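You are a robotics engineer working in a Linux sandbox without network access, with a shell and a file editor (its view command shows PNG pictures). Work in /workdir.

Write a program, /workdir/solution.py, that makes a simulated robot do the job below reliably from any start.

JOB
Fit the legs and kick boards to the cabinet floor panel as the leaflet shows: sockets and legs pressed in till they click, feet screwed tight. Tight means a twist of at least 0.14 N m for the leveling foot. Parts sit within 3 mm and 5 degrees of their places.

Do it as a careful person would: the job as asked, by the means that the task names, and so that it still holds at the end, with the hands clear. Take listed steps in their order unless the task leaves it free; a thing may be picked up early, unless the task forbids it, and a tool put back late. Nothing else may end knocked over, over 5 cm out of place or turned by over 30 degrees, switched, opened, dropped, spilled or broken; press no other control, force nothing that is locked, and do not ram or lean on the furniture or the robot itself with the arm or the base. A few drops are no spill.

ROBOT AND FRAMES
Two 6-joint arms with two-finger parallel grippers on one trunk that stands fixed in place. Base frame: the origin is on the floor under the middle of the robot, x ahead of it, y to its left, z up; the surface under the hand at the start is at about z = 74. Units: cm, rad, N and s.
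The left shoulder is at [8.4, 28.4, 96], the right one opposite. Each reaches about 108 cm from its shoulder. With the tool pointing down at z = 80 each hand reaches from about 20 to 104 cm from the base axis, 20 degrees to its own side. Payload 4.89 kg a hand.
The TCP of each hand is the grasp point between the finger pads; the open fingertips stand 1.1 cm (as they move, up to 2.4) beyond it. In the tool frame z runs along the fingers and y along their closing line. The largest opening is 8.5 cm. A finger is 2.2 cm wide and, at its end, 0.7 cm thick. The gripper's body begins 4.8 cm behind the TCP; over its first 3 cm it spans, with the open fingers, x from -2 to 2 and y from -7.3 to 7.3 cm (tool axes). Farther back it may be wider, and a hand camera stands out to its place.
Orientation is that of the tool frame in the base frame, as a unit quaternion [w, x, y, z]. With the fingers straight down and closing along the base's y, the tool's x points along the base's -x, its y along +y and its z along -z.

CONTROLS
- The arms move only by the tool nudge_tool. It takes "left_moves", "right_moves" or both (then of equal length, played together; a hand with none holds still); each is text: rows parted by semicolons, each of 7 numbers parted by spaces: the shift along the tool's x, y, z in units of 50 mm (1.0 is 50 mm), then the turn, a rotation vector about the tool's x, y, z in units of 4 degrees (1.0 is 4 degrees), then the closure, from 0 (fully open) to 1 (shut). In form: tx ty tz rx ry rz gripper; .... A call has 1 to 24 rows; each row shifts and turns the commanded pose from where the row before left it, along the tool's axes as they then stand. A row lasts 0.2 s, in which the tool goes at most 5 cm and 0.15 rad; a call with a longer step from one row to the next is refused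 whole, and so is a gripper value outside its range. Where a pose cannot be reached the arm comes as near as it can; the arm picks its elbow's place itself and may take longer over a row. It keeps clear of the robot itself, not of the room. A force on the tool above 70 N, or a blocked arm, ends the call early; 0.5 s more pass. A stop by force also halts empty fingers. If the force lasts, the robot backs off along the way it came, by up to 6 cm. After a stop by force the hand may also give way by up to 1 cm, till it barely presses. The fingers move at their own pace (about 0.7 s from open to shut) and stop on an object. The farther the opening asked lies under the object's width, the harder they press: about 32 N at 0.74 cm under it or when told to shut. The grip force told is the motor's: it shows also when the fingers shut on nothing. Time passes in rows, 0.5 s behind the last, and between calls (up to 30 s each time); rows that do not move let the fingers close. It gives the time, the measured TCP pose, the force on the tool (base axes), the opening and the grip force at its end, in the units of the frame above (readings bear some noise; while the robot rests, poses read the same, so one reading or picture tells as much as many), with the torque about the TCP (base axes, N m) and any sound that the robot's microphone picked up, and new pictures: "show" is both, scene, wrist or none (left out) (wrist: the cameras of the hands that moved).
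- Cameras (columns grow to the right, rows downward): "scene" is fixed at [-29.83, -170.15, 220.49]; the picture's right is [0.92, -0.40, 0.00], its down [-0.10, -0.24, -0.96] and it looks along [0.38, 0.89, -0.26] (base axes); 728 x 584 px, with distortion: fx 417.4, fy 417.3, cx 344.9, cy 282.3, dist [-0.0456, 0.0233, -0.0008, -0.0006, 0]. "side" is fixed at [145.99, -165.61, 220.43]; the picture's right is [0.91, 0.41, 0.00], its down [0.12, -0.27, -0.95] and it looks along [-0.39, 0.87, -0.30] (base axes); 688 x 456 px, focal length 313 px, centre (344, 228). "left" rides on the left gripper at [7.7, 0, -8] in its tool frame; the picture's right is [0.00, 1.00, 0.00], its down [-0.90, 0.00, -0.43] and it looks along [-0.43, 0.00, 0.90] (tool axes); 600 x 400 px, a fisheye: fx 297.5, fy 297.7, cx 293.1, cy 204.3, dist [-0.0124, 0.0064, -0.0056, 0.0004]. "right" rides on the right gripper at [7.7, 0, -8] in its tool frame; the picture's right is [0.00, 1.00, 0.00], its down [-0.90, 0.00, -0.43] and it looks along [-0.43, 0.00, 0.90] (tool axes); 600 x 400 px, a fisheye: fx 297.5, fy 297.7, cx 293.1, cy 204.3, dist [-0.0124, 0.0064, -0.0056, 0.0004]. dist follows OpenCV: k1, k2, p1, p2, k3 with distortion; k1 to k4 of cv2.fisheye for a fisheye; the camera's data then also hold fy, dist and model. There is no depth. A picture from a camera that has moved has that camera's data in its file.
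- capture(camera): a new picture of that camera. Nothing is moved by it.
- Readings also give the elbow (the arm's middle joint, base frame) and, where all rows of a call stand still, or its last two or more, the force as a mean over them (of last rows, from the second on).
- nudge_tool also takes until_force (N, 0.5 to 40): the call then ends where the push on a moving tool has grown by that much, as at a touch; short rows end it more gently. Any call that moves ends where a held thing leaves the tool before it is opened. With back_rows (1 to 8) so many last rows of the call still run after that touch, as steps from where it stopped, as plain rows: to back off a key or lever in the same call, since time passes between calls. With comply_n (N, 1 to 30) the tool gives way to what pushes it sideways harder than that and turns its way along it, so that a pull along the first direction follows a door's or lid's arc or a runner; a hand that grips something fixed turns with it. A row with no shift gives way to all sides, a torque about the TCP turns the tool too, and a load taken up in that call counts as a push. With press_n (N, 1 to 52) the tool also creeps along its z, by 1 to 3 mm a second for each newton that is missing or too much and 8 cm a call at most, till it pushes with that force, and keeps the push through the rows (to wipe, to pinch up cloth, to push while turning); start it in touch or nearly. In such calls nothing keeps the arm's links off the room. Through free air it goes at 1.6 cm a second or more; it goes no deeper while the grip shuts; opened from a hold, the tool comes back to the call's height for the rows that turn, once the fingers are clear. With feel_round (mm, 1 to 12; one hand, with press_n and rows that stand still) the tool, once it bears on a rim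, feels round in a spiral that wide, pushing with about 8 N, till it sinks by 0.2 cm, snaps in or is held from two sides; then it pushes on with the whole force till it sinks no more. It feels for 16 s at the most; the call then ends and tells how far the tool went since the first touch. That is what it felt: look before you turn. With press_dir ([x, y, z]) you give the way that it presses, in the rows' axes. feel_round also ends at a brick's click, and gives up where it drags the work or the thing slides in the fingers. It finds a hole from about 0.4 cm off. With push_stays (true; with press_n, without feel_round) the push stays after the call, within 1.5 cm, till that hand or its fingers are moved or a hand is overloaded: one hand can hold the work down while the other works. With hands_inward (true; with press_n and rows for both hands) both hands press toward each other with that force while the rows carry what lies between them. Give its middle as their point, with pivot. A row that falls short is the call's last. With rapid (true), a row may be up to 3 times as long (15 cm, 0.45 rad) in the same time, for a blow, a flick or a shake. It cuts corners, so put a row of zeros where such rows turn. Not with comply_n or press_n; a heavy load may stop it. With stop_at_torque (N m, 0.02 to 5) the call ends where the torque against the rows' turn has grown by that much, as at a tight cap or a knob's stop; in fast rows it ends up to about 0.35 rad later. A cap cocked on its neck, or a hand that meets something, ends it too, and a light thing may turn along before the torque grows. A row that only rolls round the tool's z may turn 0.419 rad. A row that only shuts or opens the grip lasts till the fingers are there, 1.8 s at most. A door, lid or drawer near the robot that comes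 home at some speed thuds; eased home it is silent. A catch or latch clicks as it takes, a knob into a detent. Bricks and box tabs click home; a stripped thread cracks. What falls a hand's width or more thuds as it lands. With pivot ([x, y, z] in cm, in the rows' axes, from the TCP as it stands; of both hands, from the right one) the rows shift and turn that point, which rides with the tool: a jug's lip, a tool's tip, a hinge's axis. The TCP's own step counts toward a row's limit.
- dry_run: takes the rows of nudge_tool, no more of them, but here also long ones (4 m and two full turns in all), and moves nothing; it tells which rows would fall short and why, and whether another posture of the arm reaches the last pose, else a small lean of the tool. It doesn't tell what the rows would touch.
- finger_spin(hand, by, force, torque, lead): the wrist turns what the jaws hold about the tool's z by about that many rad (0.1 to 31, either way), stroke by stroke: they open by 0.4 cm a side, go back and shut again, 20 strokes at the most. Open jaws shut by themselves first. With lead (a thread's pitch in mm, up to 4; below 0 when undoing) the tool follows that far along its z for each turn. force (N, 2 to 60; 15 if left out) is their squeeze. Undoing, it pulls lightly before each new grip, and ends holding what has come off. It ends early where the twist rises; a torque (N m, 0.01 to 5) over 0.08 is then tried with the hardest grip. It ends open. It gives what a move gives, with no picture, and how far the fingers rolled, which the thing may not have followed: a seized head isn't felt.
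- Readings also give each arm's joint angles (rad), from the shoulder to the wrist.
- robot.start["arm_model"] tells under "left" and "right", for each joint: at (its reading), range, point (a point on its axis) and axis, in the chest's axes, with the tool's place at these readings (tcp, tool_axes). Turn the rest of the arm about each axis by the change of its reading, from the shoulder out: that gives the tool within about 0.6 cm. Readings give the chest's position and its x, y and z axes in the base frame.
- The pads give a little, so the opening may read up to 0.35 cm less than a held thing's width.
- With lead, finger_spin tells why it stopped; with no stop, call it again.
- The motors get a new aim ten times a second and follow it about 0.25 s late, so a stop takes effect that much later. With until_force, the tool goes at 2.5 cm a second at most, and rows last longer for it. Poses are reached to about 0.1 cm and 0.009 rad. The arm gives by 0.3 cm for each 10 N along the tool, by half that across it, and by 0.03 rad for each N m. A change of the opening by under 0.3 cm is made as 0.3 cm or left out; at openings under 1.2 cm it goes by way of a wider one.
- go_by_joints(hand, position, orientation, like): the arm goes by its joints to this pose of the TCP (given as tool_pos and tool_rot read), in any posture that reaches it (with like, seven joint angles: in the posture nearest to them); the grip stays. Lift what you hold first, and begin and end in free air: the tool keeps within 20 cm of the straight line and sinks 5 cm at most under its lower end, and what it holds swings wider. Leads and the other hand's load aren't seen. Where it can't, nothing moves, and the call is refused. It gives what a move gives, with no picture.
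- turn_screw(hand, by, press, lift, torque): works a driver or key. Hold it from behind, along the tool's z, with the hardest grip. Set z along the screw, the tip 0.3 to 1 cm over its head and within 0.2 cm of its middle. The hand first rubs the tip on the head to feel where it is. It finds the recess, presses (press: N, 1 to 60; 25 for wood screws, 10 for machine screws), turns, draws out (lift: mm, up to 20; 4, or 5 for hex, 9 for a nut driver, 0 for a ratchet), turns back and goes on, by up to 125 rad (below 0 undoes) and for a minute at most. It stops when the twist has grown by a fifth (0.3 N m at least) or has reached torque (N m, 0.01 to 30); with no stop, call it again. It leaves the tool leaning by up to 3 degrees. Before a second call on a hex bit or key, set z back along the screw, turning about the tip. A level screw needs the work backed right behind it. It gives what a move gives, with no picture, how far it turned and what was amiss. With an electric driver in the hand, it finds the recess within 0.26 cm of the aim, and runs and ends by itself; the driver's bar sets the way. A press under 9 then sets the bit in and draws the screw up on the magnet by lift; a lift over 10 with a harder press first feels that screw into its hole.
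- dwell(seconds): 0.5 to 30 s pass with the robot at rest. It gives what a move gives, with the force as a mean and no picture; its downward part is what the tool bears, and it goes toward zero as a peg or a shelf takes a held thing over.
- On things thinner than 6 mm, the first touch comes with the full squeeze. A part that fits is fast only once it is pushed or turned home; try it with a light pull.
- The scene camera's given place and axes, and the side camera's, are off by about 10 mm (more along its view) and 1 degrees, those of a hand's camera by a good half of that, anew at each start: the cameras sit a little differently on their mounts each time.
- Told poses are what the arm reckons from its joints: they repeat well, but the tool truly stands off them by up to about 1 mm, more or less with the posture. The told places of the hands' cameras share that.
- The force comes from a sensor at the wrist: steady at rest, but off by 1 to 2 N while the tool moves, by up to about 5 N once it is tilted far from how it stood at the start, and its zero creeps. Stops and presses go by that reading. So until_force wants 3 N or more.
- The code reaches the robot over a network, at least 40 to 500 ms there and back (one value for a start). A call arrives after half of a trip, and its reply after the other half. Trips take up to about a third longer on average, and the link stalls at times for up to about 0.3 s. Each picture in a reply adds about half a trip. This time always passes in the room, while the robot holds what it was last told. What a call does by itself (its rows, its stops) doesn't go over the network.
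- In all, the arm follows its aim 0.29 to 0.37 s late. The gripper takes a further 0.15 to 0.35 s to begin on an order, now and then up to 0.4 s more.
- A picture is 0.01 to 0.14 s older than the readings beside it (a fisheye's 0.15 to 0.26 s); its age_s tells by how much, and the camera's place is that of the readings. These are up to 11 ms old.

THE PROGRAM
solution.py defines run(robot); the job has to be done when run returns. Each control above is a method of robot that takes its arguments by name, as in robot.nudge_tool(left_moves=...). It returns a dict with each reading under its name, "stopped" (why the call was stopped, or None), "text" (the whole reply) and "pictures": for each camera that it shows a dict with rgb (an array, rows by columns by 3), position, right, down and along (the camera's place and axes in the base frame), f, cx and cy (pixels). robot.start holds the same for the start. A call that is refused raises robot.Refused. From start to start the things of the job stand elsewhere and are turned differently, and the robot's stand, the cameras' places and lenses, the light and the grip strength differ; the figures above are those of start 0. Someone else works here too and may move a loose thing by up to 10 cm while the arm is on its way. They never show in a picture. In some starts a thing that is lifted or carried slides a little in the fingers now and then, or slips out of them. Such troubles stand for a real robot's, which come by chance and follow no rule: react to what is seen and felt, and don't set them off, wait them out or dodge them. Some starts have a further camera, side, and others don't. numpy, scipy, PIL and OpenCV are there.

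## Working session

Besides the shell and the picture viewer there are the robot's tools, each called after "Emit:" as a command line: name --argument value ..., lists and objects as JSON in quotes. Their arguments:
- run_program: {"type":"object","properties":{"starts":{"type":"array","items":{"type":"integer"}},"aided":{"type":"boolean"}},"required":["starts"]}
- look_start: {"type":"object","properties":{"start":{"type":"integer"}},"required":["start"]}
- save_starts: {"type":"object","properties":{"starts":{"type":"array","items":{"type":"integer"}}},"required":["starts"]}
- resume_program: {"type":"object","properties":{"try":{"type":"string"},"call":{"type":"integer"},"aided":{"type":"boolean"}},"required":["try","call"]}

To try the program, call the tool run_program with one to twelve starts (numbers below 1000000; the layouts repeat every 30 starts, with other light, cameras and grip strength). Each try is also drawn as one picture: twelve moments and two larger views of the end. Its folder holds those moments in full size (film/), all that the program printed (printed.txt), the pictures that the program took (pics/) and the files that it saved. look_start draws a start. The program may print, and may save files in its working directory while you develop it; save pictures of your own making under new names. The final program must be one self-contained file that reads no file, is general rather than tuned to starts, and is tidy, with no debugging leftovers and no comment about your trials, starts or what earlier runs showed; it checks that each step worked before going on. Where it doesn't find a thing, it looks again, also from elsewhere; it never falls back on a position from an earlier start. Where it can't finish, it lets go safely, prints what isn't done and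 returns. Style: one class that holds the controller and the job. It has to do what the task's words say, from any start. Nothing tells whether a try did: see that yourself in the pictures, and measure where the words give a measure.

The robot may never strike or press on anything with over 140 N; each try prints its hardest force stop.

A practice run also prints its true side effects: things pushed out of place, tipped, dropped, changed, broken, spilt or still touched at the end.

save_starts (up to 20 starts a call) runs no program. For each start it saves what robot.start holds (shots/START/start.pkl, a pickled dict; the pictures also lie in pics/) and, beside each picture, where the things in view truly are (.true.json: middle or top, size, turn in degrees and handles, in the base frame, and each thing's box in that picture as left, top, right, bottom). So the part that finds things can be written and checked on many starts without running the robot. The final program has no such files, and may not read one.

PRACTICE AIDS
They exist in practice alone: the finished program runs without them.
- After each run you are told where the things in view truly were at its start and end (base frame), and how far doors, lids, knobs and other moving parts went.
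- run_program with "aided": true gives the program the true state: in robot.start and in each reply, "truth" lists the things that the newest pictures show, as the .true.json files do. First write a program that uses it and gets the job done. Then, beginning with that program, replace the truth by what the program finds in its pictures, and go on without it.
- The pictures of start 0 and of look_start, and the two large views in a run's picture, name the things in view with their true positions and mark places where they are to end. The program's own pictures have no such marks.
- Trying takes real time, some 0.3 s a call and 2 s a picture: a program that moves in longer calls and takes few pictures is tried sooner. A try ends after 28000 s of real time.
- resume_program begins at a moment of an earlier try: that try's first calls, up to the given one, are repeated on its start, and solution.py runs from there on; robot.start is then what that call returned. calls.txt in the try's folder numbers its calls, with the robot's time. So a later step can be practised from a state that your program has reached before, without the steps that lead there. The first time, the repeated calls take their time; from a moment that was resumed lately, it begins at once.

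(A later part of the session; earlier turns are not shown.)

```bash
cd /workdir && ls && ls dev dev/job dev/keep && wc -l dev/job/*.py
```

```text
dev
pics
runs
shots
solution.py
start0
view
dev:
DROPS
__pycache__
all.sh
base.py
bore.pkl
build.py
cal
cal0.py
cal0_right.npy
ds.py
harness.py
hooks.py
job
judge.py
keep
kin.py
m1.py
m2.py
m3.py
mo.py
mont.py
snap
summ.py
summ2.py
t1.py
t10.py
t11.py
t12.py
t13.py
t14.py
t15.py
t16.py
t17.py
t18.py
t19.py
t2.py
t20.py
t21.py
t22.py
t23.py
t24.py
t25.py
t26.py
t27.py
t28.py
t29.py
t3.py
t30.py
t31.py
t32.py
t33.py
t34.py
t35.py
t36.py
t37.py
t38.py
t39.py
t4.py
t40.py
t41.py
t42.py
t43.py
t44.py
t45.py
t5.py
t6.py
t7.py
t8.py
t9.py
t_kin.py
top.py
vis.py

dev/job:
a_geometry.py
b_solids.py
c_parts.py
d_vision.py
e_search.py
f_plan.py
g_job.py

dev/keep:
solution_026.py
v017
v019
v025
v1
  167 dev/job/a_geometry.py
  105 dev/job/b_solids.py
   89 dev/job/c_parts.py
  206 dev/job/d_vision.py
  196 dev/job/e_search.py
  273 dev/job/f_plan.py
  867 dev/job/g_job.py
 1903 total
```

```bash
cd /workdir && cat dev/job/a_geometry.py dev/job/b_solids.py dev/job/c_parts.py
```

```text
"""Fits sockets, legs, kick boards, corner connector and feet to a cabinet floor panel.

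The hand cameras are calibrated on the panel's holes. Every part is then found by matching the
edges of a small solid model in several pictures. Grasps and paths are chosen with the arms'
kinematics and the same solids, and each step is checked by sight, sound or feel.
Lengths are in cm, poses are 4 x 4 matrices in the robot's base frame.
"""
import re
from contextlib import suppress
from itertools import product
from types import SimpleNamespace as Record

import cv2
import numpy as np
from scipy.optimize import least_squares
from scipy.spatial.transform import Rotation

X, Y, Z = np.eye(3)
SIDE = {"left": 1, "right": -1}


# ---------------------------------------------------------------------------------- poses

def unit(v):
    return v / (np.linalg.norm(v, axis=-1, keepdims=True) + 1e-12)


def frame(position=(0, 0, 0), rotation=np.eye(3)):
    """A pose, or a stack of poses, from positions and rotation matrices."""
    position, rotation = np.asarray(position, float), np.asarray(rotation, float)
    pose = np.zeros(np.broadcast_shapes(position.shape[:-1], rotation.shape[:-2]) + (4, 4))
    pose[..., :3, :3], pose[..., :3, 3], pose[..., 3, 3] = rotation, position, 1
    return pose


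def shift(x, y, z):
    return frame(np.stack(np.broadcast_arrays(x, y, z), -1))


def turn(axis, degrees):
    vectors = np.radians(degrees)[..., None] * np.asarray(axis, float)
    matrices = Rotation.from_rotvec(vectors.reshape(-1, 3)).as_matrix()
    return frame(rotation=matrices.reshape(vectors.shape + (3,)))


def inverse(pose):
    back = np.swapaxes(pose[..., :3, :3], -1, -2)
    return frame(-(back @ pose[..., :3, 3:])[..., 0], back)


def place(pose, points):
    """Points given in a pose's axes, in the outer axes."""
    return points @ np.swapaxes(pose[..., :3, :3], -1, -2) + pose[..., None, :3, 3]


def moved(pose, offset):
    """The pose shifted along the outer axes."""
    return frame(pose[..., :3, 3] + offset, pose[..., :3, :3])


def varied(pose, change):
    """The pose shifted by change[:3] and turned about its origin by change[3:] (outer axes)."""
    spin = Rotation.from_rotvec(change[..., 3:].reshape(-1, 3)).as_matrix()
    spin = spin.reshape(change.shape[:-1] + (3, 3))
    return frame(pose[..., :3, 3] + change[..., :3], spin @ pose[..., :3, :3])


def difference(start, end):
    """The change that varied() needs to bring start to end."""
    spin = Rotation.from_matrix(end[:3, :3] @ start[:3, :3].T).as_rotvec()
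    return np.r_[end[:3, 3] - start[:3, 3], spin]


def apart(a, b):
    """Distance in cm and angle in degrees between two poses."""
    change = difference(a, b)
    return np.linalg.norm(change[:3]), np.degrees(np.linalg.norm(change[3:]))


def between(start, end, step, angle=7.5):
    """Poses along the straight way from start (left out) to end."""
    length, degrees = apart(start, end)
    count = int(max(1, np.ceil(length / step), np.ceil(degrees / angle)))
    return varied(start, np.arange(1, count + 1)[:, None] / count * difference(start, end))


def raised(pose, height):
    return moved(pose, np.multiply.outer(height, Z))


def heading(vector):
    return np.degrees(np.arctan2(vector[..., 1], vector[..., 0]))


def lean(vector):
    """Degrees between a unit vector and straight up."""
    return np.degrees(np.arccos(np.clip(vector[..., 2], -1, 1)))


DOWN = turn(Y, 180.0)


# ----------------------------------------------------------------------------------- arms

PAN_AXIS = np.array([6.0, 42.0, 96.0])
UPPER_ARM, FOREARM, WRIST_ASIDE, WRIST_LINK, HAND_LENGTH = 42.5, 39.2, 13.4, 10.0, 24.2


def solve_arm(hand, tool):
    """Wrist angles (elbow up), the joints' least slack in rad, and centres of balls on the arm."""
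    mirror = np.array([1, SIDE[hand], 1])
    x, z = tool[..., :3, 0] * mirror, tool[..., :3, 2] * mirror
    wrist = tool[..., :3, 3] * mirror - PAN_AXIS - HAND_LENGTH * z
    radius = np.maximum(np.hypot(wrist[..., 0], wrist[..., 1]), 20)
    pan = np.arctan2(wrist[..., 1], wrist[..., 0]) + np.arcsin(WRIST_ASIDE / radius)
    out = np.stack([np.cos(pan), np.sin(pan), 0 * pan], -1)
    aside = np.cross(Z, out)
    link = unit(np.cross(z, aside))
    knuckle = wrist - WRIST_LINK * link
    ahead, height = (knuckle * out).sum(-1), knuckle[..., 2]
    bend = (ahead ** 2 + height ** 2 - UPPER_ARM ** 2 - FOREARM ** 2) / (2 * UPPER_ARM * FOREARM)
    elbow = np.arccos(np.clip(bend, -1, 1))
    lift = np.arctan2(ahead, height) - np.arctan2(FOREARM * np.sin(elbow),
                                                  UPPER_ARM + FOREARM * np.cos(elbow))
    pitch = np.pi / 2 - np.arctan2((link * out).sum(-1), link[..., 2])
    pitch = (pitch + np.pi) % (2 * np.pi) - np.pi
    swing = np.arccos(np.clip(-(z * aside).sum(-1), -1, 1))
    roll = np.arctan2((x * np.cross(z, link)).sum(-1), -(x * link).sum(-1))
    slack = np.min([elbow - 0.24, 2.45 - elbow, 1.15 - np.abs(swing - np.pi / 2),
                    2.95 - np.abs(roll), pitch + 1.1, 1.65 - pitch, radius / 30 - 1], 0)
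    forearm_end = knuckle + 12.7 * aside
    along = np.sin(lift + elbow)[..., None] * out + np.cos(lift + elbow)[..., None] * Z
    balls = np.stack([wrist + 3 * z, wrist - 2 * z, wrist - 5 * link, knuckle, knuckle - 2 * link,
                      knuckle + 6 * aside, forearm_end, forearm_end - 8 * along,
                      forearm_end - 16 * along], -2)
    return Record(angles=np.stack([pan, pitch, swing, roll], -1), slack=slack,
                  balls=(balls + PAN_AXIS) * mirror)


def wrist_rotation(hand, angles):
    """The tool's rotation for the pan, pitch, swing and roll that solve_arm gives."""
    pan, pitch, swing, roll = np.degrees(np.moveaxis(angles, -1, 0))
    pose = turn(Z, pan) @ turn(Y, -pitch) @ turn(X, swing - 90) @ turn(Z, roll) @ DOWN
    mirror = np.diag([1.0, SIDE[hand], 1.0])
    return mirror @ pose[..., :3, :3] @ mirror


def fingertip(gap):
    """How far the fingertips stand beyond the TCP at this opening."""
    return 2.4 - 1.3 * (gap / 8.5) ** 2.5


def hand_balls(gap):
    """Balls (x, y, z, radius in the tool's axes) that cover the hand at this opening."""
    y, tip = gap / 2, fingertip(gap)
    hinge = np.array([np.interp(gap, [0, 4.2, 8.5], values)
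                      for values in ([5.6, 6.2, 6.3], [-6.2, -7.4, -8.7])])
    half = [(x, y + 0.35, tip - z, 0.35) for x in (-0.78, 0, 0.78) for z in (0.33, 1, 1.8, 2.6, 3.4)]
    half += [(x, y + 0.95, tip - z, 0.45) for x in (-0.6, 0.6) for z in (1.15, 2.1, 3.1, 4.1)]
    for x in (-0.75, 0.75):
        half += [(x, *(np.array([y + 2.3, tip - 5.0]) * (1 - t) + hinge * t), 0.9)
                 for t in (0, 0.33, 0.66, 1)]
        half += [(x * 1.6, y + 0.8, tip - 5.1, 0.8), (x * 1.6, y / 2 + 1.2, -5.0, 0.8)]
        half += [(x, 1.2, -6.1, 1.35), (x, 2.8, -8.0, 1.4)]
    whole = [(0, 0, z, 3.9) for z in (-11.8, -14.5, -17.5)]
    whole += [(8.1, 0, -9.9, 2.1), (5.3, 0, -11.5, 1.3), (-4.3, 0, -9.3, 1.9), (-4.3, 0, -11, 1.9)]
    return np.array(half + [(x, -y, z, r) for x, y, z, r in half] + whole)


# --------------------------------------------------------------------------------- solids

def box(x, y, z):
    low, high = np.array([x, y, z], float).T
    return Record(pose=frame((low + high) / 2), half=(high - low) / 2, round=False, bore=0)


def rod(radius, z, bore=0, at=(0, 0)):
    return Record(pose=shift(*at, np.mean(z)), half=np.array([radius, radius, np.ptp(z) / 2]),
                  round=True, bore=bore)


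def posed(solids, pose):
    return [Record(**{**vars(solid), "pose": pose @ solid.pose}) for solid in solids]


def local(solid, points):
    return (points - solid.pose[:3, 3]) @ solid.pose[:3, :3]


def clearance(solids, points):
    """Signed distance from each point to the nearest solid."""
    nearest = np.full(points.shape[:-1], 99.0)
    for solid in solids:
        p = local(solid, points)
        over = np.abs(p) - solid.half
        if solid.round:
            radius = np.hypot(p[..., 0], p[..., 1])
            side = np.maximum(radius - solid.half[0], (solid.bore or -99) - radius)
            over = np.stack([side, over[..., 2]], -1)
        distance = np.linalg.norm(np.maximum(over, 0), axis=-1) + np.minimum(over.max(-1), 0)
        nearest = np.minimum(nearest, distance)
    return nearest


def hidden(solids, points, eyes, shrink=0.03):
    """Whether a solid lies between each point and the eye."""
    blocked = np.zeros(np.broadcast_shapes(points.shape, eyes.shape)[:-1], bool)
    for solid in solids:
        p = local(solid, points)
        ray = local(solid, eyes) - p + 1e-9
        half = solid.half - shrink
        if half.min() <= 0:
            continue
        middle, width = -p / ray, np.abs(half / ray)
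        enter, leave = np.maximum((middle - width).max(-1), 0), np.minimum((middle + width).min(-1), 1)
        if solid.round:
            speed = (ray[..., :2] ** 2).sum(-1)
            middle = -(p[..., :2] * ray[..., :2]).sum(-1) / speed
            miss = (p[..., :2] ** 2).sum(-1) - middle ** 2 * speed
            outer, inner = (np.sqrt(np.maximum(radius ** 2 - miss, 0) / speed)
                            for radius in (half[0], solid.bore and solid.bore + shrink))
            enter, leave = np.maximum(enter, middle - outer), np.minimum(leave, middle + outer)
            leave = np.where((enter >= middle - inner) & (leave <= middle + inner), -1, leave)
        blocked |= enter < leave
    return blocked


def edge_samples(solids, step):
    """Points on convex edges and on round walls: place, direction, and the wall's normal."""
    rows = []
    for solid in solids:
        def spread(axis):
            count = int(np.ceil(2 * solid.half[axis] ** 0.6 / step))
            return ((np.arange(count) + 0.5) / count * 2 - 1) * solid.half[axis]

        found = []
        if solid.round:
            for radius in filter(None, (solid.half[0], solid.bore)):
                for out in turn(Z, np.linspace(0, 360, max(12, int(6.3 * radius / step)), False))[:, :3, 0]:
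                    found += [(radius * out + z * Z, np.cross(Z, out), 0 * Z)
                              for z in (-solid.half[2], solid.half[2])]
            for out in turn(Z, np.arange(0, 360, 7.5))[:, :3, 0]:
                found += [(solid.half[0] * out + z * Z, Z, out) for z in spread(2)]
        else:
            for axis, a, b in product(range(3), (-1, 1), (-1, 1)):
                along = np.eye(3)[axis]
                corner = np.roll([0, a, b], axis) * solid.half
                found += [(corner + t * along, along, 0 * Z) for t in spread(axis)]
        found = np.array(found) @ solid.pose[:3, :3].T
        found[:, 0] += solid.pose[:3, 3]
        rows.append(found)
    points, along, normal = np.random.default_rng(0).permutation(np.concatenate(rows)).swapaxes(0, 1)
    first = unit(np.cross(along, [0.31, 0.57, 0.76]))
    angles = np.linspace(0.1, 0.1 + 2 * np.pi, 16, False)[:, None, None]
    ring = points + 0.008 * (np.cos(angles) * first + np.sin(angles) * np.cross(along, first))
    filled = (clearance(solids, ring) < 0).mean(0)
    keep = filled < np.where(normal.any(-1), 0.6, 0.35)
    return points[keep], along[keep], normal[keep]


def in_sight(shape, eyes):
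    """Which of a shape's edge samples show from each eye (given in the shape's axes)."""
    facing = (unit(eyes[:, None] - shape.points) * shape.normal).sum(-1)
    seen = np.abs(facing) < 0.066
    eye, sample = np.nonzero(seen)
    seen[eye, sample] = ~hidden(shape.solids, shape.points[sample], eyes[eye])
    return seen


def thinned(points, cell):
    """Indices of the first point in each cell."""
    return np.sort(np.unique(np.floor(points / cell), axis=0, return_index=True)[1])


# ---------------------------------------------------------------------------------- parts

TABLE = 74.0

# Ranges of log colour relative to the panel's wood: green, red less green, blue less green.
WOOD = [((-0.9, -0.04, -0.35), (0.4, 0.22, 0.08))]
BLUE = [((-1.3, -1.2, 0.5), (0.0, -0.35, 1.3))]
GREEN = [((-1.9, -0.35, -0.55), (0.3, -0.09, 0.3)), ((-1.9, -0.1, -0.55), (-0.7, 0.0, -0.05))]
BLACK = [((-5.0, -0.3, -0.2), (-1.75, 0.3, 0.6))]
GREY = [((-1.5, -0.16, 0.05), (0.1, 0.06, 0.42))]
METAL = [((-1.9, -0.15, -0.25), (0.5, 0.2, 0.45))]
PAPER = [((-0.4, -0.14, 0.1), (0.5, 0.02, 0.42))]

CELLS = np.array(list(product(range(-5, 6), repeat=3)), float)


def make_shape(name, solids, paint, spots, rests, step=0.3, marks=(), steady=2, **more):
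    """A solid model with its edges, its colour at some inner spots, and the ways it can rest.

    A rest is a turn, with which it lies on its lowest point, or a pose above the ground.
    It may be put down in the first few rests, the steady ones.
    """
    shape = Record(name=name, solids=solids, paints=[(paint, np.array(spots, float)), *marks], steady=steady, **more)
    shape.points, shape.along, shape.normal = edge_samples(solids, step)
    shape.size = np.linalg.norm(shape.points, axis=1).max()
    shape.body = shape.points[np.hypot(*shape.points.T[:2]) > 1]
    shape.round = all(solid.round for solid in solids)
    shape.twins = turn(Z, np.arange(0, 360, 15.0) if shape.round else np.zeros(1))
    shape.rests = [rest if rest[2, 3] else moved(rest, -place(rest, shape.points)[:, 2].min() * Z)
                   for rest in rests]
    shell = np.flatnonzero(np.abs(np.linalg.norm(CELLS, axis=1) - 5) < 0.9)
    shape.sights = np.zeros((len(CELLS), 64), int)
    for cell, seen in zip(shell, in_sight(shape, 30 * unit(CELLS[shell]))):
        apparent = np.cross(shape.points[seen], unit(CELLS[cell]))
        shape.sights[cell] = np.resize(np.flatnonzero(seen)[thinned(apparent, 0.5)], 64)
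    return shape


def tipped(*degrees):
    return [turn(Y, float(angle)) for angle in degrees]


def board_shape(name, length, ring_places, ring_heights, tipping):
    solids = [box((-length / 2, length / 2), (-0.6, 0.6), (-4.08, 4.08))]
    for x in ring_places:
        solids += [rod(2.05, ring_heights, 1.66, (x, 3.8)), box((x - 1.1, x + 1.1), (0.6, 2), ring_heights)]
    rings = np.array([(x, 3.8, ring_heights[0]) for x in ring_places])
    return make_shape(name, solids, GREEN, [(x, 0, z) for x in (0, -10, 10) for z in (0, 3)],
                      [turn(X, angle) for angle in (0.0, tipping, 90.0)], rings=rings)


HOLES = np.array([(-8.5, -9.5, 0.9), (-8.5, 9.5, 0.9), (8.5, -9.5, 0.9), (8.5, 9.5, 0.9)])
PANEL = make_shape(
    "panel", [box((-14, 14), (-15, 15), (-0.9, 0.9)), box((-9.67, -7.33), (-4.97, 4.97), (0.9, 0.92))]
    + [rod(0.7, (0.9, 0.92), at=hole[:2]) for hole in HOLES],
    WOOD, [(x, y, 0.9) for x in (0, -12, 12) for y in (-6, 13, -13)], tipped(0), 0.25,
    marks=[(BLUE, np.array([(-8.5, y, 0.9) for y in (-3.8, 0, 3.8)]))])
TRAY = make_shape("tray", [box((-14.5, 14.5), (-12.5, 12.5), (-1.2, 1.2))], WOOD,
                  [(x, y, 1.2) for x in (5, -5, 13.5, -13.5) for y in (4.2, -4.2)], tipped(0), 0.3)
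RACK = make_shape(
    "rack", [box((-15.5, 15.5), (-13, 13), (-0.6, 0.6))]
    + [box((x - 1.2, x + 1.2), (y - 0.4, y + 0.4), (0.6, 3.1))
       for x in (-3.5, 3.5) for y in (-1.1, -3.3, -9.9, -12.1)],
    WOOD, [(x, y, 0.6) for x in (0, -14, 14) for y in (3, 11.5, -7)], tipped(0), 0.3)
LEAFLET = make_shape("leaflet", [box((-12, 30), (-21, 21), (-0.2, 0))], PAPER,
                     [(x, y, 0) for x in (0, -10.5, 8) for y in (5, -19, 19)], tipped(-62), 0.3)
SOCKET = make_shape(
    "socket", [rod(2.7, (-0.7, -0.4)), rod(2.05, (-0.4, 1.78), 1.65), rod(0.62, (-1.9, -0.7))],
    BLACK, [(0, 0, 0.3), (1.3, 0, 0.3), (-1.3, 0, 0.3), (0, 1.3, 0.3), (0, -1.3, 0.3)],
    [*tipped(31, 106, 180), shift(0, 0, 0.7)], 0.25)
LEG = make_shape("leg", [rod(1.58, (-4.22, 2)), rod(1.58, (2, 4.22), 0.9)],
                 GREY, [(0, 0, 0), (0, 0, 2), (0, 0, -2.5)], tipped(0, 90, 180))
FOOT = make_shape(
    "foot", [rod(2.41, (0.4, 1.65)), rod(2.25, (1.65, 1.85)), rod(0.75, (-1.9, 0.4))],
    BLACK, [(0, 0, 1), (1.5, 0, 1), (-1.5, 0, 1), (0, 1.5, 1), (0, -1.5, 1)],
    [*tipped(54, 90, 0, 180), shift(0, 0, 0.1)], 0.25)
FRONT_BOARD = board_shape("front board", 26.85, (-8.165, 10.835), (-1.15, -0.23), -30.0)
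SIDE_BOARD = board_shape("side board", 24.85, (-9.86, 7.14), (0.76, 1.65), -43.0)
CONNECTOR = make_shape(
    "connector", [box((-0.95, 0.95), (-0.95, 0.95), (-4.08, 4.08))]
    + [box(*sides[::order], (-4.08, 4.08)) for order in (1, -1)
       for sides in (((0.95, 2.15), (0.66, 0.95)), ((0.95, 2.15), (-0.95, -0.66)))],
    METAL, [(0, 0, 0), (0, 0, 2.8), (0, 0, -2.8)],
    tipped(0) + [turn(Y, tilt) @ turn(Z, roll) for tilt, roll in
                 [(90.0, 0.0), (90.0, 180.0), (90.0, -45.0), *product([52.0], [0.0, 90.0, 180.0, 270.0])]],
    steady=4)
CONNECTOR.twins = turn(unit(X + Y), np.array([0.0, 180.0]))
```

```bash
cd /workdir && cat dev/job/d_vision.py dev/job/e_search.py
```

```text
# ------------------------------------------------------------------------------- pictures

BINS = 8
LEVEL, CANNY = 40, 22


def project(view, points):
    """Pixels of points in a fisheye view."""
    q = ((points - view.camera[:3, 3]) @ view.camera[:3, :3]).astype(np.float32)
    radius = np.sqrt(q[..., 0] ** 2 + q[..., 1] ** 2) + 1e-6
    angle = np.minimum(np.arctan2(radius, q[..., 2]), 1.5)
    square, k = angle * angle, view.lens
    scale = angle * (1 + square * (k[0] + square * (k[1] + square * (k[2] + square * k[3])))) / radius
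    return q[..., :2] * scale[..., None] * view.focal + view.centre


def pixel_index(view, pixels):
    """Flat indices of pixels; those outside land on the picture's border."""
    rows, columns = view.usable.shape
    return (np.clip(pixels[..., 1] + 0.5, 0, rows - 1).astype(np.int32) * columns
            + np.clip(pixels[..., 0] + 0.5, 0, columns - 1).astype(np.int32))


def make_view(picture, tool, gap, correction, wood):
    """A hand camera's picture with its usable area and the distances to edges, by direction."""
    axes = np.column_stack([picture[name] for name in ("right", "down", "along")])
    told = frame(picture["position"], Rotation.from_matrix(axes).as_matrix())
    view = Record(shot=(picture, tool, gap), told=told, camera=told @ correction,
                  lens=np.float32(picture["dist"]), focal=np.float32([picture["f"], picture["fy"]]),
                  centre=np.float32([picture["cx"], picture["cy"]]),
                  image=cv2.GaussianBlur(np.float32(picture["rgb"]), (0, 0), 0.7))
    rows, columns = view.image.shape[:2]
    usable = np.zeros((rows, columns), np.uint8)
    cv2.circle(usable, (int(picture["cx"]), int(picture["cy"])), int(1.06 * picture["f"]), 1, -1)
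    balls = hand_balls(gap)
    centres = place(tool, balls[:, :3])
    ranges = np.linalg.norm(centres - view.camera[:3, 3], axis=1)
    for pixel, radius, distance in zip(project(view, centres), balls[:, 3], ranges):
        if radius < 1.5 < distance / 3:
            cv2.circle(usable, tuple(map(int, pixel)), int((radius + 0.2) * picture["f"] / distance), 0, -1)
    usable[:3], usable[-3:], usable[:, :3], usable[:, -3:] = 0, 0, 0, 0
    view.usable = usable > 0
    tone = np.log((view.image + 4) / np.float32(wood + 4)).reshape(-1, 3)
    view.tone = np.c_[tone[:, 1], tone[:, 0] - tone[:, 1], tone[:, 2] - tone[:, 1]]
    view.level = cv2.GaussianBlur(view.image.max(2), (0, 0), 3) + LEVEL
    smooth = cv2.GaussianBlur(view.image, (0, 0), 0.8)
    dx, dy = (cv2.Sobel(smooth, -1, *order) / view.level[..., None] * 125 for order in ((1, 0), (0, 1)))
    strongest = (dx * dx + dy * dy).argmax(2)[..., None]
    dx, dy = (np.take_along_axis(d, strongest, 2)[..., 0] for d in (dx, dy))
    edges = cv2.Canny(dx.astype(np.int16), dy.astype(np.int16), CANNY, 2 * CANNY, L2gradient=True) > 0
    direction = np.arctan2(dx, -dy) / np.pi * BINS
    view.edges = np.stack([
        cv2.distanceTransform(np.uint8(~(edges & (np.abs((direction - i + BINS / 2) % BINS - BINS / 2) < 0.9))),
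                              cv2.DIST_L2, 3) for i in range(BINS)]).reshape(BINS, -1)
    return view


def edge_distance(view, points, along):
    """Pixels from each model point to the nearest edge that runs the same way; and if it shows."""
    pixels = project(view, points)
    step = project(view, points + 0.1 * along) - pixels
    direction = np.rint(np.arctan2(step[..., 1], step[..., 0]) * (BINS / np.pi)).astype(np.int32) % BINS
    index = pixel_index(view, pixels)
    return view.edges[direction, index], view.usable.flat[index]


def outline(view, shape, pose, others=()):
    """Edge samples of a posed shape that a view shows, their directions, and the share in view."""
    eye = view.camera[:3, 3]
    seen = in_sight(shape, place(inverse(pose), eye[None]))[0]
    points, along = place(pose, shape.points[seen]), shape.along[seen] @ pose[:3, :3].T
    pixels = project(view, points)
    apart_enough = thinned(pixels, max(3, 110 / np.linalg.norm(pose[:3, 3] - eye)))
    points, along, pixels = points[apart_enough], along[apart_enough], pixels[apart_enough]
    keep = view.usable.flat[pixel_index(view, pixels)] & (np.abs((unit(points - eye) * along).sum(-1)) < 0.97)
    keep[keep] = ~hidden(others, points[keep], eye, shrink=0.1)
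    return points[keep], along[keep], keep.mean() if keep.any() else 0


def match_edges(view, points, along, reach):
    """For each model point, the edge found across it within reach: pixel, normal and weight."""
    pixels = project(view, points)
    tangent = unit(project(view, points + 0.1 * along) - pixels)
    normal = tangent[:, ::-1] * np.float32([-1, 1])
    offsets = np.arange(-2 * reach - 2, 2 * reach + 2.1, 0.5, dtype=np.float32)
    lines = pixels[:, None] + offsets[:, None] * normal[:, None]
    profile = sum(cv2.remap(view.image, np.float32(lines + side * tangent[:, None]), None, cv2.INTER_LINEAR)
                  for side in (-1.2, 0, 1.2)) / 3
    slope = np.linalg.norm(profile[:, 4:] - profile[:, :-4], axis=2)
    slope /= view.level.flat[pixel_index(view, pixels)][:, None]
    before, here, after = slope[:, :-2], slope[:, 1:-1], slope[:, 2:]
    offsets = offsets[3:-3]
    merit = (here >= before) * (here > after) * np.minimum(here, 0.5) * np.exp(-0.5 * (offsets / reach) ** 2)
    best = np.arange(len(points)), merit.argmax(1)
    between_samples = 0.25 * (before - after)[best] / ((before + after - 2 * here)[best] - 1e-6)
    found = pixels + (offsets[best[1]] + np.clip(between_samples, -0.25, 0.25))[:, None] * normal
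    weight = np.clip((here[best] - 0.05) / 0.15, 0, 1) * (merit[best] > 0)
    return found, normal, weight * view.usable.flat[pixel_index(view, found)]


def refine(shape, pose, views, spread, others=(), reaches=(4, 3, 2, 1.5, 1.2, 1.2), axes=np.eye(3)):
    """Least-squares fit of a pose to the edges in views.

    spread gives how far the pose may be off along and about the three axes (cm, degrees).
    """
    start, basis = pose, np.kron(np.eye(2), axes)
    prior = basis @ np.diag(np.r_[spread[:3], np.radians(spread[3:])] ** -2.0) @ basis.T
    for reach in reaches:
        system, target = prior.copy(), prior @ difference(pose, start)
        for view in views:
            points, along, _ = outline(view, shape, pose, others)
            if len(points) < 6:
                continue
            found, normal, weight = match_edges(view, points, along, reach)
            pixels = project(view, points)
            miss = ((found - pixels) * normal).sum(1)
            slopes = np.stack([((project(view, points + 0.02 * axis) - pixels) * normal).sum(1) / 0.02
                               for axis in np.eye(3)], 1)
            jacobian = np.c_[slopes, np.cross(points - pose[:3, 3], slopes)]
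            weight = weight / (1 + (miss / (0.6 * reach)) ** 2) ** 2 * min(1, 60 / len(points))
            system += jacobian.T * weight @ jacobian
            target += jacobian.T @ (weight * miss)
        pose = varied(pose, np.linalg.solve(system, target))
    return pose


def hunt(shape, pose, views, spread, others=(), axes=np.eye(3)):
    """Like refine, but first tries many poses within the spread, in case the thing has shifted."""
    outlines = [(view, *outline(view, shape, pose, others)[:2]) for view in views]
    outlines = [(view, place(inverse(pose), points[:120]), along[:120] @ pose[:3, :3])
                for view, points, along in outlines if len(points) > 5]

    def rate(poses, slack):
        scores = np.zeros(len(poses))
        for view, points, along in outlines:
            miss, usable = edge_distance(view, place(poses, points), along @ poses[:, :3, :3].swapaxes(1, 2))
            scores += (usable / (1 + (miss / slack) ** 2)).sum(1)
        return scores

    random, poses = np.random.default_rng(0), pose[None]
    for scale, slack in ((1, 4), (0.35, 2.5), (0.12, 1.5)):
        changes = random.normal(size=(len(poses), 600 // len(poses), 6)) * scale
        changes = changes * np.r_[spread[:3], np.radians(spread[3:])] @ np.kron(np.eye(2), axes).T
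        tried = varied(poses[:, None], changes).reshape(-1, 4, 4)
        poses = tried[np.argsort(-rate(tried, slack))[:10]]
    near = refine(shape, pose, views, spread, others, axes=axes)
    far = refine(shape, poses[0], views, spread, others, (2, 1.5, 1.2, 1.2), axes)
    scores = rate(np.array([near, far]), 1.5)
    return far if scores[1] > 1.08 * scores[0] else near


def find_hole(view, point):
    """The pixel of the dark round hole near a point of the panel's top, or None."""
    cell, half = 0.04, 3.0
    across = np.arange(-half, half, cell)
    grid = point + np.stack([*np.meshgrid(across, across), np.zeros((len(across),) * 2)], -1)
    patch = cv2.remap(view.image[..., 0], np.float32(project(view, grid)), None, cv2.INTER_LINEAR)
    _, _, stats, centres = cv2.connectedComponentsWithStats(np.uint8(patch < 0.55 * np.median(patch)))
    holes = [centre for (_, _, width, height, area), centre in zip(stats[1:], centres[1:])
             if 0.8 < area * cell ** 2 < 2.5 and abs(width - height) < 8 and area > 0.7 * width * height]
    if len(holes) != 1 or np.linalg.norm(view.camera[:3, 3] - point) > 48:
        return None
    pixel = project(view, point + [*(holes[0] * cell - half), 0])
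    return pixel if view.usable.flat[pixel_index(view, pixel)] else None


def calibrate(views, panel):
    """A camera's offset on its mount and the panel's pose, from the holes; None if they are too few."""
    sightings = [(view, number, find_hole(view, point))
                 for view in views for number, point in enumerate(place(panel, HOLES))]
    sightings = [sighting for sighting in sightings if sighting[2] is not None]
    if len(sightings) < 8:
        return None

    def poses(change):
        level = frame(panel[:3, 3] + change[6:9]) @ turn(Z, heading(panel[:3, 0]) + np.degrees(change[9]))
        return varied(np.eye(4), change[:6]), level

    def misses(change):
        correction, pose = poses(change)
        holes = place(pose, HOLES)
        pixels = [project(Record(**{**vars(view), "camera": view.told @ correction}), holes[number]) - pixel
                  for view, number, pixel in sightings]
        return np.r_[np.concatenate(pixels), (pose[2, 3] - PANEL.rests[0][2, 3] - TABLE) / 0.1]

    def slopes(change):
        return np.stack([misses(change + step) - misses(change - step) for step in np.eye(10) / 2000], 1) * 1000

    fit = least_squares(misses, np.zeros(10), slopes, loss="soft_l1", f_scale=0.5)
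    return poses(fit.x) if np.percentile(np.abs(fit.fun), 85) < 0.5 else None


def colours(views, points):
    """The colours of the points, in all views that show them."""
    indices = [pixel_index(view, project(view, points)) for view in views]
    return np.concatenate([view.image.reshape(-1, 3)[index[view.usable.flat[index]]]
                           for view, index in zip(views, indices)])


def likely_wood(view, middle):
    """The usual colour of the yellower things that lie round a place on the table."""
    found = colours([view], place(middle, np.mgrid[-14:14, -22:22, 0:1].reshape(3, -1).T))
    yellow = found @ (1, 1, -2)
    return np.median(found[yellow >= np.percentile(yellow, 35)], 0)


# --------------------------------------------------------------------------------- search

def view_weight(view, shape, centres, others):
    """How much a view counts for things at these places: less from afar, little if covered."""
    eye = view.camera[:3, 3]
    distance = np.linalg.norm(centres - eye, axis=-1)
    weight = np.clip(1.6 - distance / (35 + shape.size), 0, 1)
    if shape.size < 6:
        weight = weight * (distance < 50) * ~hidden(others, centres + Z * 0.5, eye, shrink=0.1)
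    return weight, distance


def colour_fit(shape, poses, views, weights, spots=None):
    """How well each pose's colours agree with the views, from 0 to 1."""
    fit = 1
    for ranges, points in shape.paints[:spots]:
        points, total, count = place(poses, points[:spots]), 0, 0.15
        for view, (weight, _) in zip(views, weights):
            index = pixel_index(view, project(view, points))
            tone = view.tone[index]
            excess = np.min([(((tone - np.clip(tone, *limits)) / np.float32([0.3, 0.04, 0.1])) ** 2).sum(-1)
                             for limits in np.float32(ranges)], 0)
            usable = view.usable.flat[index]
            total = total + weight * (usable * np.exp(-excess)).mean(-1)
            count = count + weight * usable.mean(-1)
        fit = fit * total / count
    return fit


def edge_fit(shape, poses, views, weights, count, slack):
    """The share of each pose's outline that lies within about slack (cm) of an edge."""
    total, seen = np.zeros(len(poses)), np.full(len(poses), 0.3)
    for view, (weight, distance) in zip(views, weights):
        for chunk in np.array_split(np.flatnonzero(weight), 1 + len(poses) * count // 60000):
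            some = poses[chunk]
            eyes = ((view.camera[:3, 3] - some[:, :3, 3])[:, None] @ some[:, :3, :3])[:, 0]
            samples = shape.sights[(np.rint(5 * unit(eyes)).astype(int) + 5) @ (121, 11, 1), :count]
            miss, usable = edge_distance(view, place(some, shape.points[samples]),
                                         shape.along[samples] @ some[:, :3, :3].swapaxes(1, 2))
            tolerance = np.maximum(1.5, slack * view.focal[0] / distance[chunk])[:, None]
            total[chunk] += weight[chunk] * (usable / (1 + (miss / tolerance) ** 2) ** 2).mean(1)
            seen[chunk] += weight[chunk] * usable.mean(1)
    return total / seen


def outline_fit(shape, pose, views, others=()):
    """The share of a pose's visible outline that lies on edges in the views."""
    total, seen = 0, 0.1
    for view in views:
        points, along, share = outline(view, shape, pose, others)
        if len(points) > 5:
            share *= view_weight(view, shape, pose[None, :3, 3], others)[0][0]
            total += share * (1 / (1 + (edge_distance(view, points, along)[0] / 2) ** 2) ** 2).mean()
            seen += share
    return total / seen


def agreement(shape, pose, views, others=()):
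    """How well a pose agrees with the views in outline and colour, from 0 to 1."""
    weights = [view_weight(view, shape, pose[None, :3, 3], others) for view in views]
    return outline_fit(shape, pose, views, others) * min(1, 0.3 + colour_fit(shape, pose[None], views, weights)[0])


def ground(fixtures, points):
    """The height of the table, or of the flat thing on it, under each point."""
    height = np.full(points.shape[:-1], TABLE)
    for thing in fixtures:
        slab = posed(thing.shape.solids[:1], thing.pose)[0]
        inside = (np.abs(local(slab, points)) < slab.half)[..., :2].all(-1)
        height[inside] = TABLE + 2 * slab.half[2]
    return height


def rated(shape, pose, views, others):
    """A thing at a pose, with a score for its agreement that is less if it floats or is sunk in."""
    def gap(points):
        points = place(pose, points)
        return np.minimum(points[:, 2] - TABLE, clearance(others, points)).min()

    unlikely = np.clip(max(gap(shape.points), -gap(shape.body)) - 0.35, 0, 0.4)
    return Record(shape=shape, pose=pose, score=agreement(shape, pose, views, others) * (1 - unlikely))


def unspun(shape, pose):
    """A round thing's pose, turned about its own axis till its y axis is level."""
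    if not shape.round:
        return pose
    return frame(pose[:3, 3]) @ turn(Z, heading(pose[:3, 2])) @ turn(Y, lean(pose[:3, 2]))


def settle(shape, pose, views, fixtures, others):
    """Fits a pose to the views; where it is nearly at rest on the ground, fits it so."""
    pose = unspun(shape, refine(shape, pose, views, [0.5, 0.5, 0.4, 6, 6, 8], others, (3, 2, 1.5, 1.5)))
    floor = ground(fixtures, pose[None, :3, 3])[0]
    for rest in shape.rests:
        level = np.cross(pose[:3, :3] @ rest[2, :3], Z)
        rise = floor + rest[2, 3] - pose[2, 3]
        if pose[2, :3] @ rest[2, :3] > 0.95 and abs(rise) < 0.7:
            resting = refine(shape, varied(pose, np.r_[0, 0, rise, level]), views,
                             [0.5, 0.5, 0.04, 0.2, 0.2, 8], others, (2, 1.5, 1.2))
            if agreement(shape, resting, views, others) > 0.94 * agreement(shape, pose, views, others):
                return unspun(shape, resting)
    return pose


def best_spread(poses, scores, count, cell, each):
    """The best poses, with no more than so many in any cell of the table."""
    order = np.argsort(-scores)[:40 * count]
    taken, chosen = {}, []
    for index, key in zip(order, map(tuple, np.floor(poses[order, :2, 3] / cell))):
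        taken[key] = taken.get(key, 0) + 1
        if taken[key] <= each and scores[index] > 0:
            chosen.append(index)
    return poses[chosen[:count]]


def search(shape, views, area, fixtures=(), others=(), wanted=1):
    """Likely poses of a shape within an area (low and high corner), best first, with scores."""
    def rate(poses, count, slack):
        weights = [view_weight(view, shape, poses[:, :3, 3], others) for view in views]
        sunk = -clearance(others, place(poses, shape.body[:24])).min(1)
        return (edge_fit(shape, poses, views, weights, count, slack) * np.clip(1.3 + slack - sunk, 0, 1)
                * np.minimum(1, 0.3 + colour_fit(shape, poses, views, weights)))

    step = np.clip(shape.size / 5, 0.7, 1.4)
    places = np.mgrid[area[0][0]:area[1][0]:step, area[0][1]:area[1][1]:step, 0:1].reshape(3, -1).T
    places[:, 2] = ground(fixtures, places)
    pool = []
    for rest in shape.rests:
        upright = shape.round and abs(rest[2, 2]) > 0.99
        turned = turn(Z, np.linspace(0, 360, 1 if upright else int(5 * shape.size / step), False)) @ rest
        centres = places + rest[2, 3] * Z
        weights = [view_weight(view, shape, centres, others) for view in views]
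        likely = ((colour_fit(shape, frame(centres, rest[:3, :3]), views, weights, 1) > 0.3)
                  & (clearance(others, centres + 0.7 * Z) > 0.3))
        poses = moved(turned[None], places[likely, None]).reshape(-1, 4, 4)
        weights = [[np.repeat(value[likely], len(turned)) for value in pair] for pair in weights]
        scores = edge_fit(shape, poses, views, weights, 14, 0.9 * step)
        if shape.size > 6:
            scores *= colour_fit(shape, poses, views, weights)
        poses = poses[np.argsort(-scores)[:2500]]
        pool.append(best_spread(poses, rate(poses, 48, 0.7 * step), 25 + 10 * wanted, 3, 5))
    poses, random = np.concatenate(pool), np.random.default_rng(0)
    free = 1 if fixtures else 0
    for scale in (0.5, 0.35, 0.25, 0.15, 0.1):
        changes = (random.normal(size=(len(poses), 20, 6)) * scale * step
                   * [1, 1, 0.7 * free, free / shape.size, free / shape.size, 1.3 / shape.size])
        changes[:, 0] = 0
        tried = varied(poses[:, None], changes)
        scores = rate(tried.reshape(-1, 4, 4), 48, 1.2 * scale * step).reshape(-1, 20)
        poses = best_spread(tried[np.arange(len(poses)), scores.argmax(1)], scores.max(1),
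                            max(6 + 5 * wanted, int(0.6 * len(poses))), 3, 8)
    found = [rated(shape, settle(shape, pose, views, fixtures, others), views, others)
             for pose in best_spread(poses, rate(poses, 64, 0.1), 3 + 4 * wanted, 3, 3)]
    return sorted(found, key=lambda thing: -thing.score)


def slid_sideways(thing, views):
    """The best pose along a flat thing's y axis, for one whose printed lines look like its edges."""
    poses = thing.pose @ shift(0, np.arange(-24, 24, 0.25), 0)
    weights = [view_weight(view, thing.shape, poses[:, :3, 3], ()) for view in views]
    poses = best_spread(poses, edge_fit(thing.shape, poses, views, weights, 64, 0.2), 6, 3, 1)
    return max((settle(thing.shape, pose, views, (), ()) for pose in [thing.pose, *poses]),
               key=lambda pose: outline_fit(thing.shape, pose, views))


def solids_of(things):
    return [solid for thing in things for solid in posed(thing.shape.solids, thing.pose)]


def distinct(found, counts, least, known):
    """The best finds that stand neither in each other nor in known things, up to so many of each shape."""
    kept = []
    for thing in sorted(found, key=lambda thing: -thing.score):
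        room = clearance(solids_of(kept + known), place(thing.pose, thing.shape.points[:200]))
        if (thing.score > least and (room < 0.05).mean() < 0.15
                and sum(other.shape is thing.shape for other in kept) < counts[thing.shape.name]):
            kept.append(thing)
    return kept


def bore_evidence(pose, views, others):
    """Above zero if the views show a leg's dark bore at the end where the pose has it, else below."""
    ring = turn(Z, np.arange(0, 360, 30.0))[:, :3, 0]
    evidence = 0
    for view, end in product(views, (1, -1)):
        points = place(pose, np.r_[0.25 * ring, 0.6 * ring, 1.25 * ring] + end * 4.25 * Z)
        eye, index = view.camera[:3, 3], pixel_index(view, project(view, points))
        facing = end * unit(eye - points[0]) @ pose[:3, 2]
        if facing > 0.3 and view.usable.flat[index].all() and hidden(others, points, eye, 0.1).mean() < 0.2:
            shade = np.median(view.tone[index[24:], 0]) - np.percentile(view.tone[index[:24], 0], 15)
            sharpness = facing * 25 / np.linalg.norm(eye - points[0])
            evidence += end * sharpness ** 2 * np.clip((shade - 0.4) / 0.25, -1, 2)
    return evidence
```

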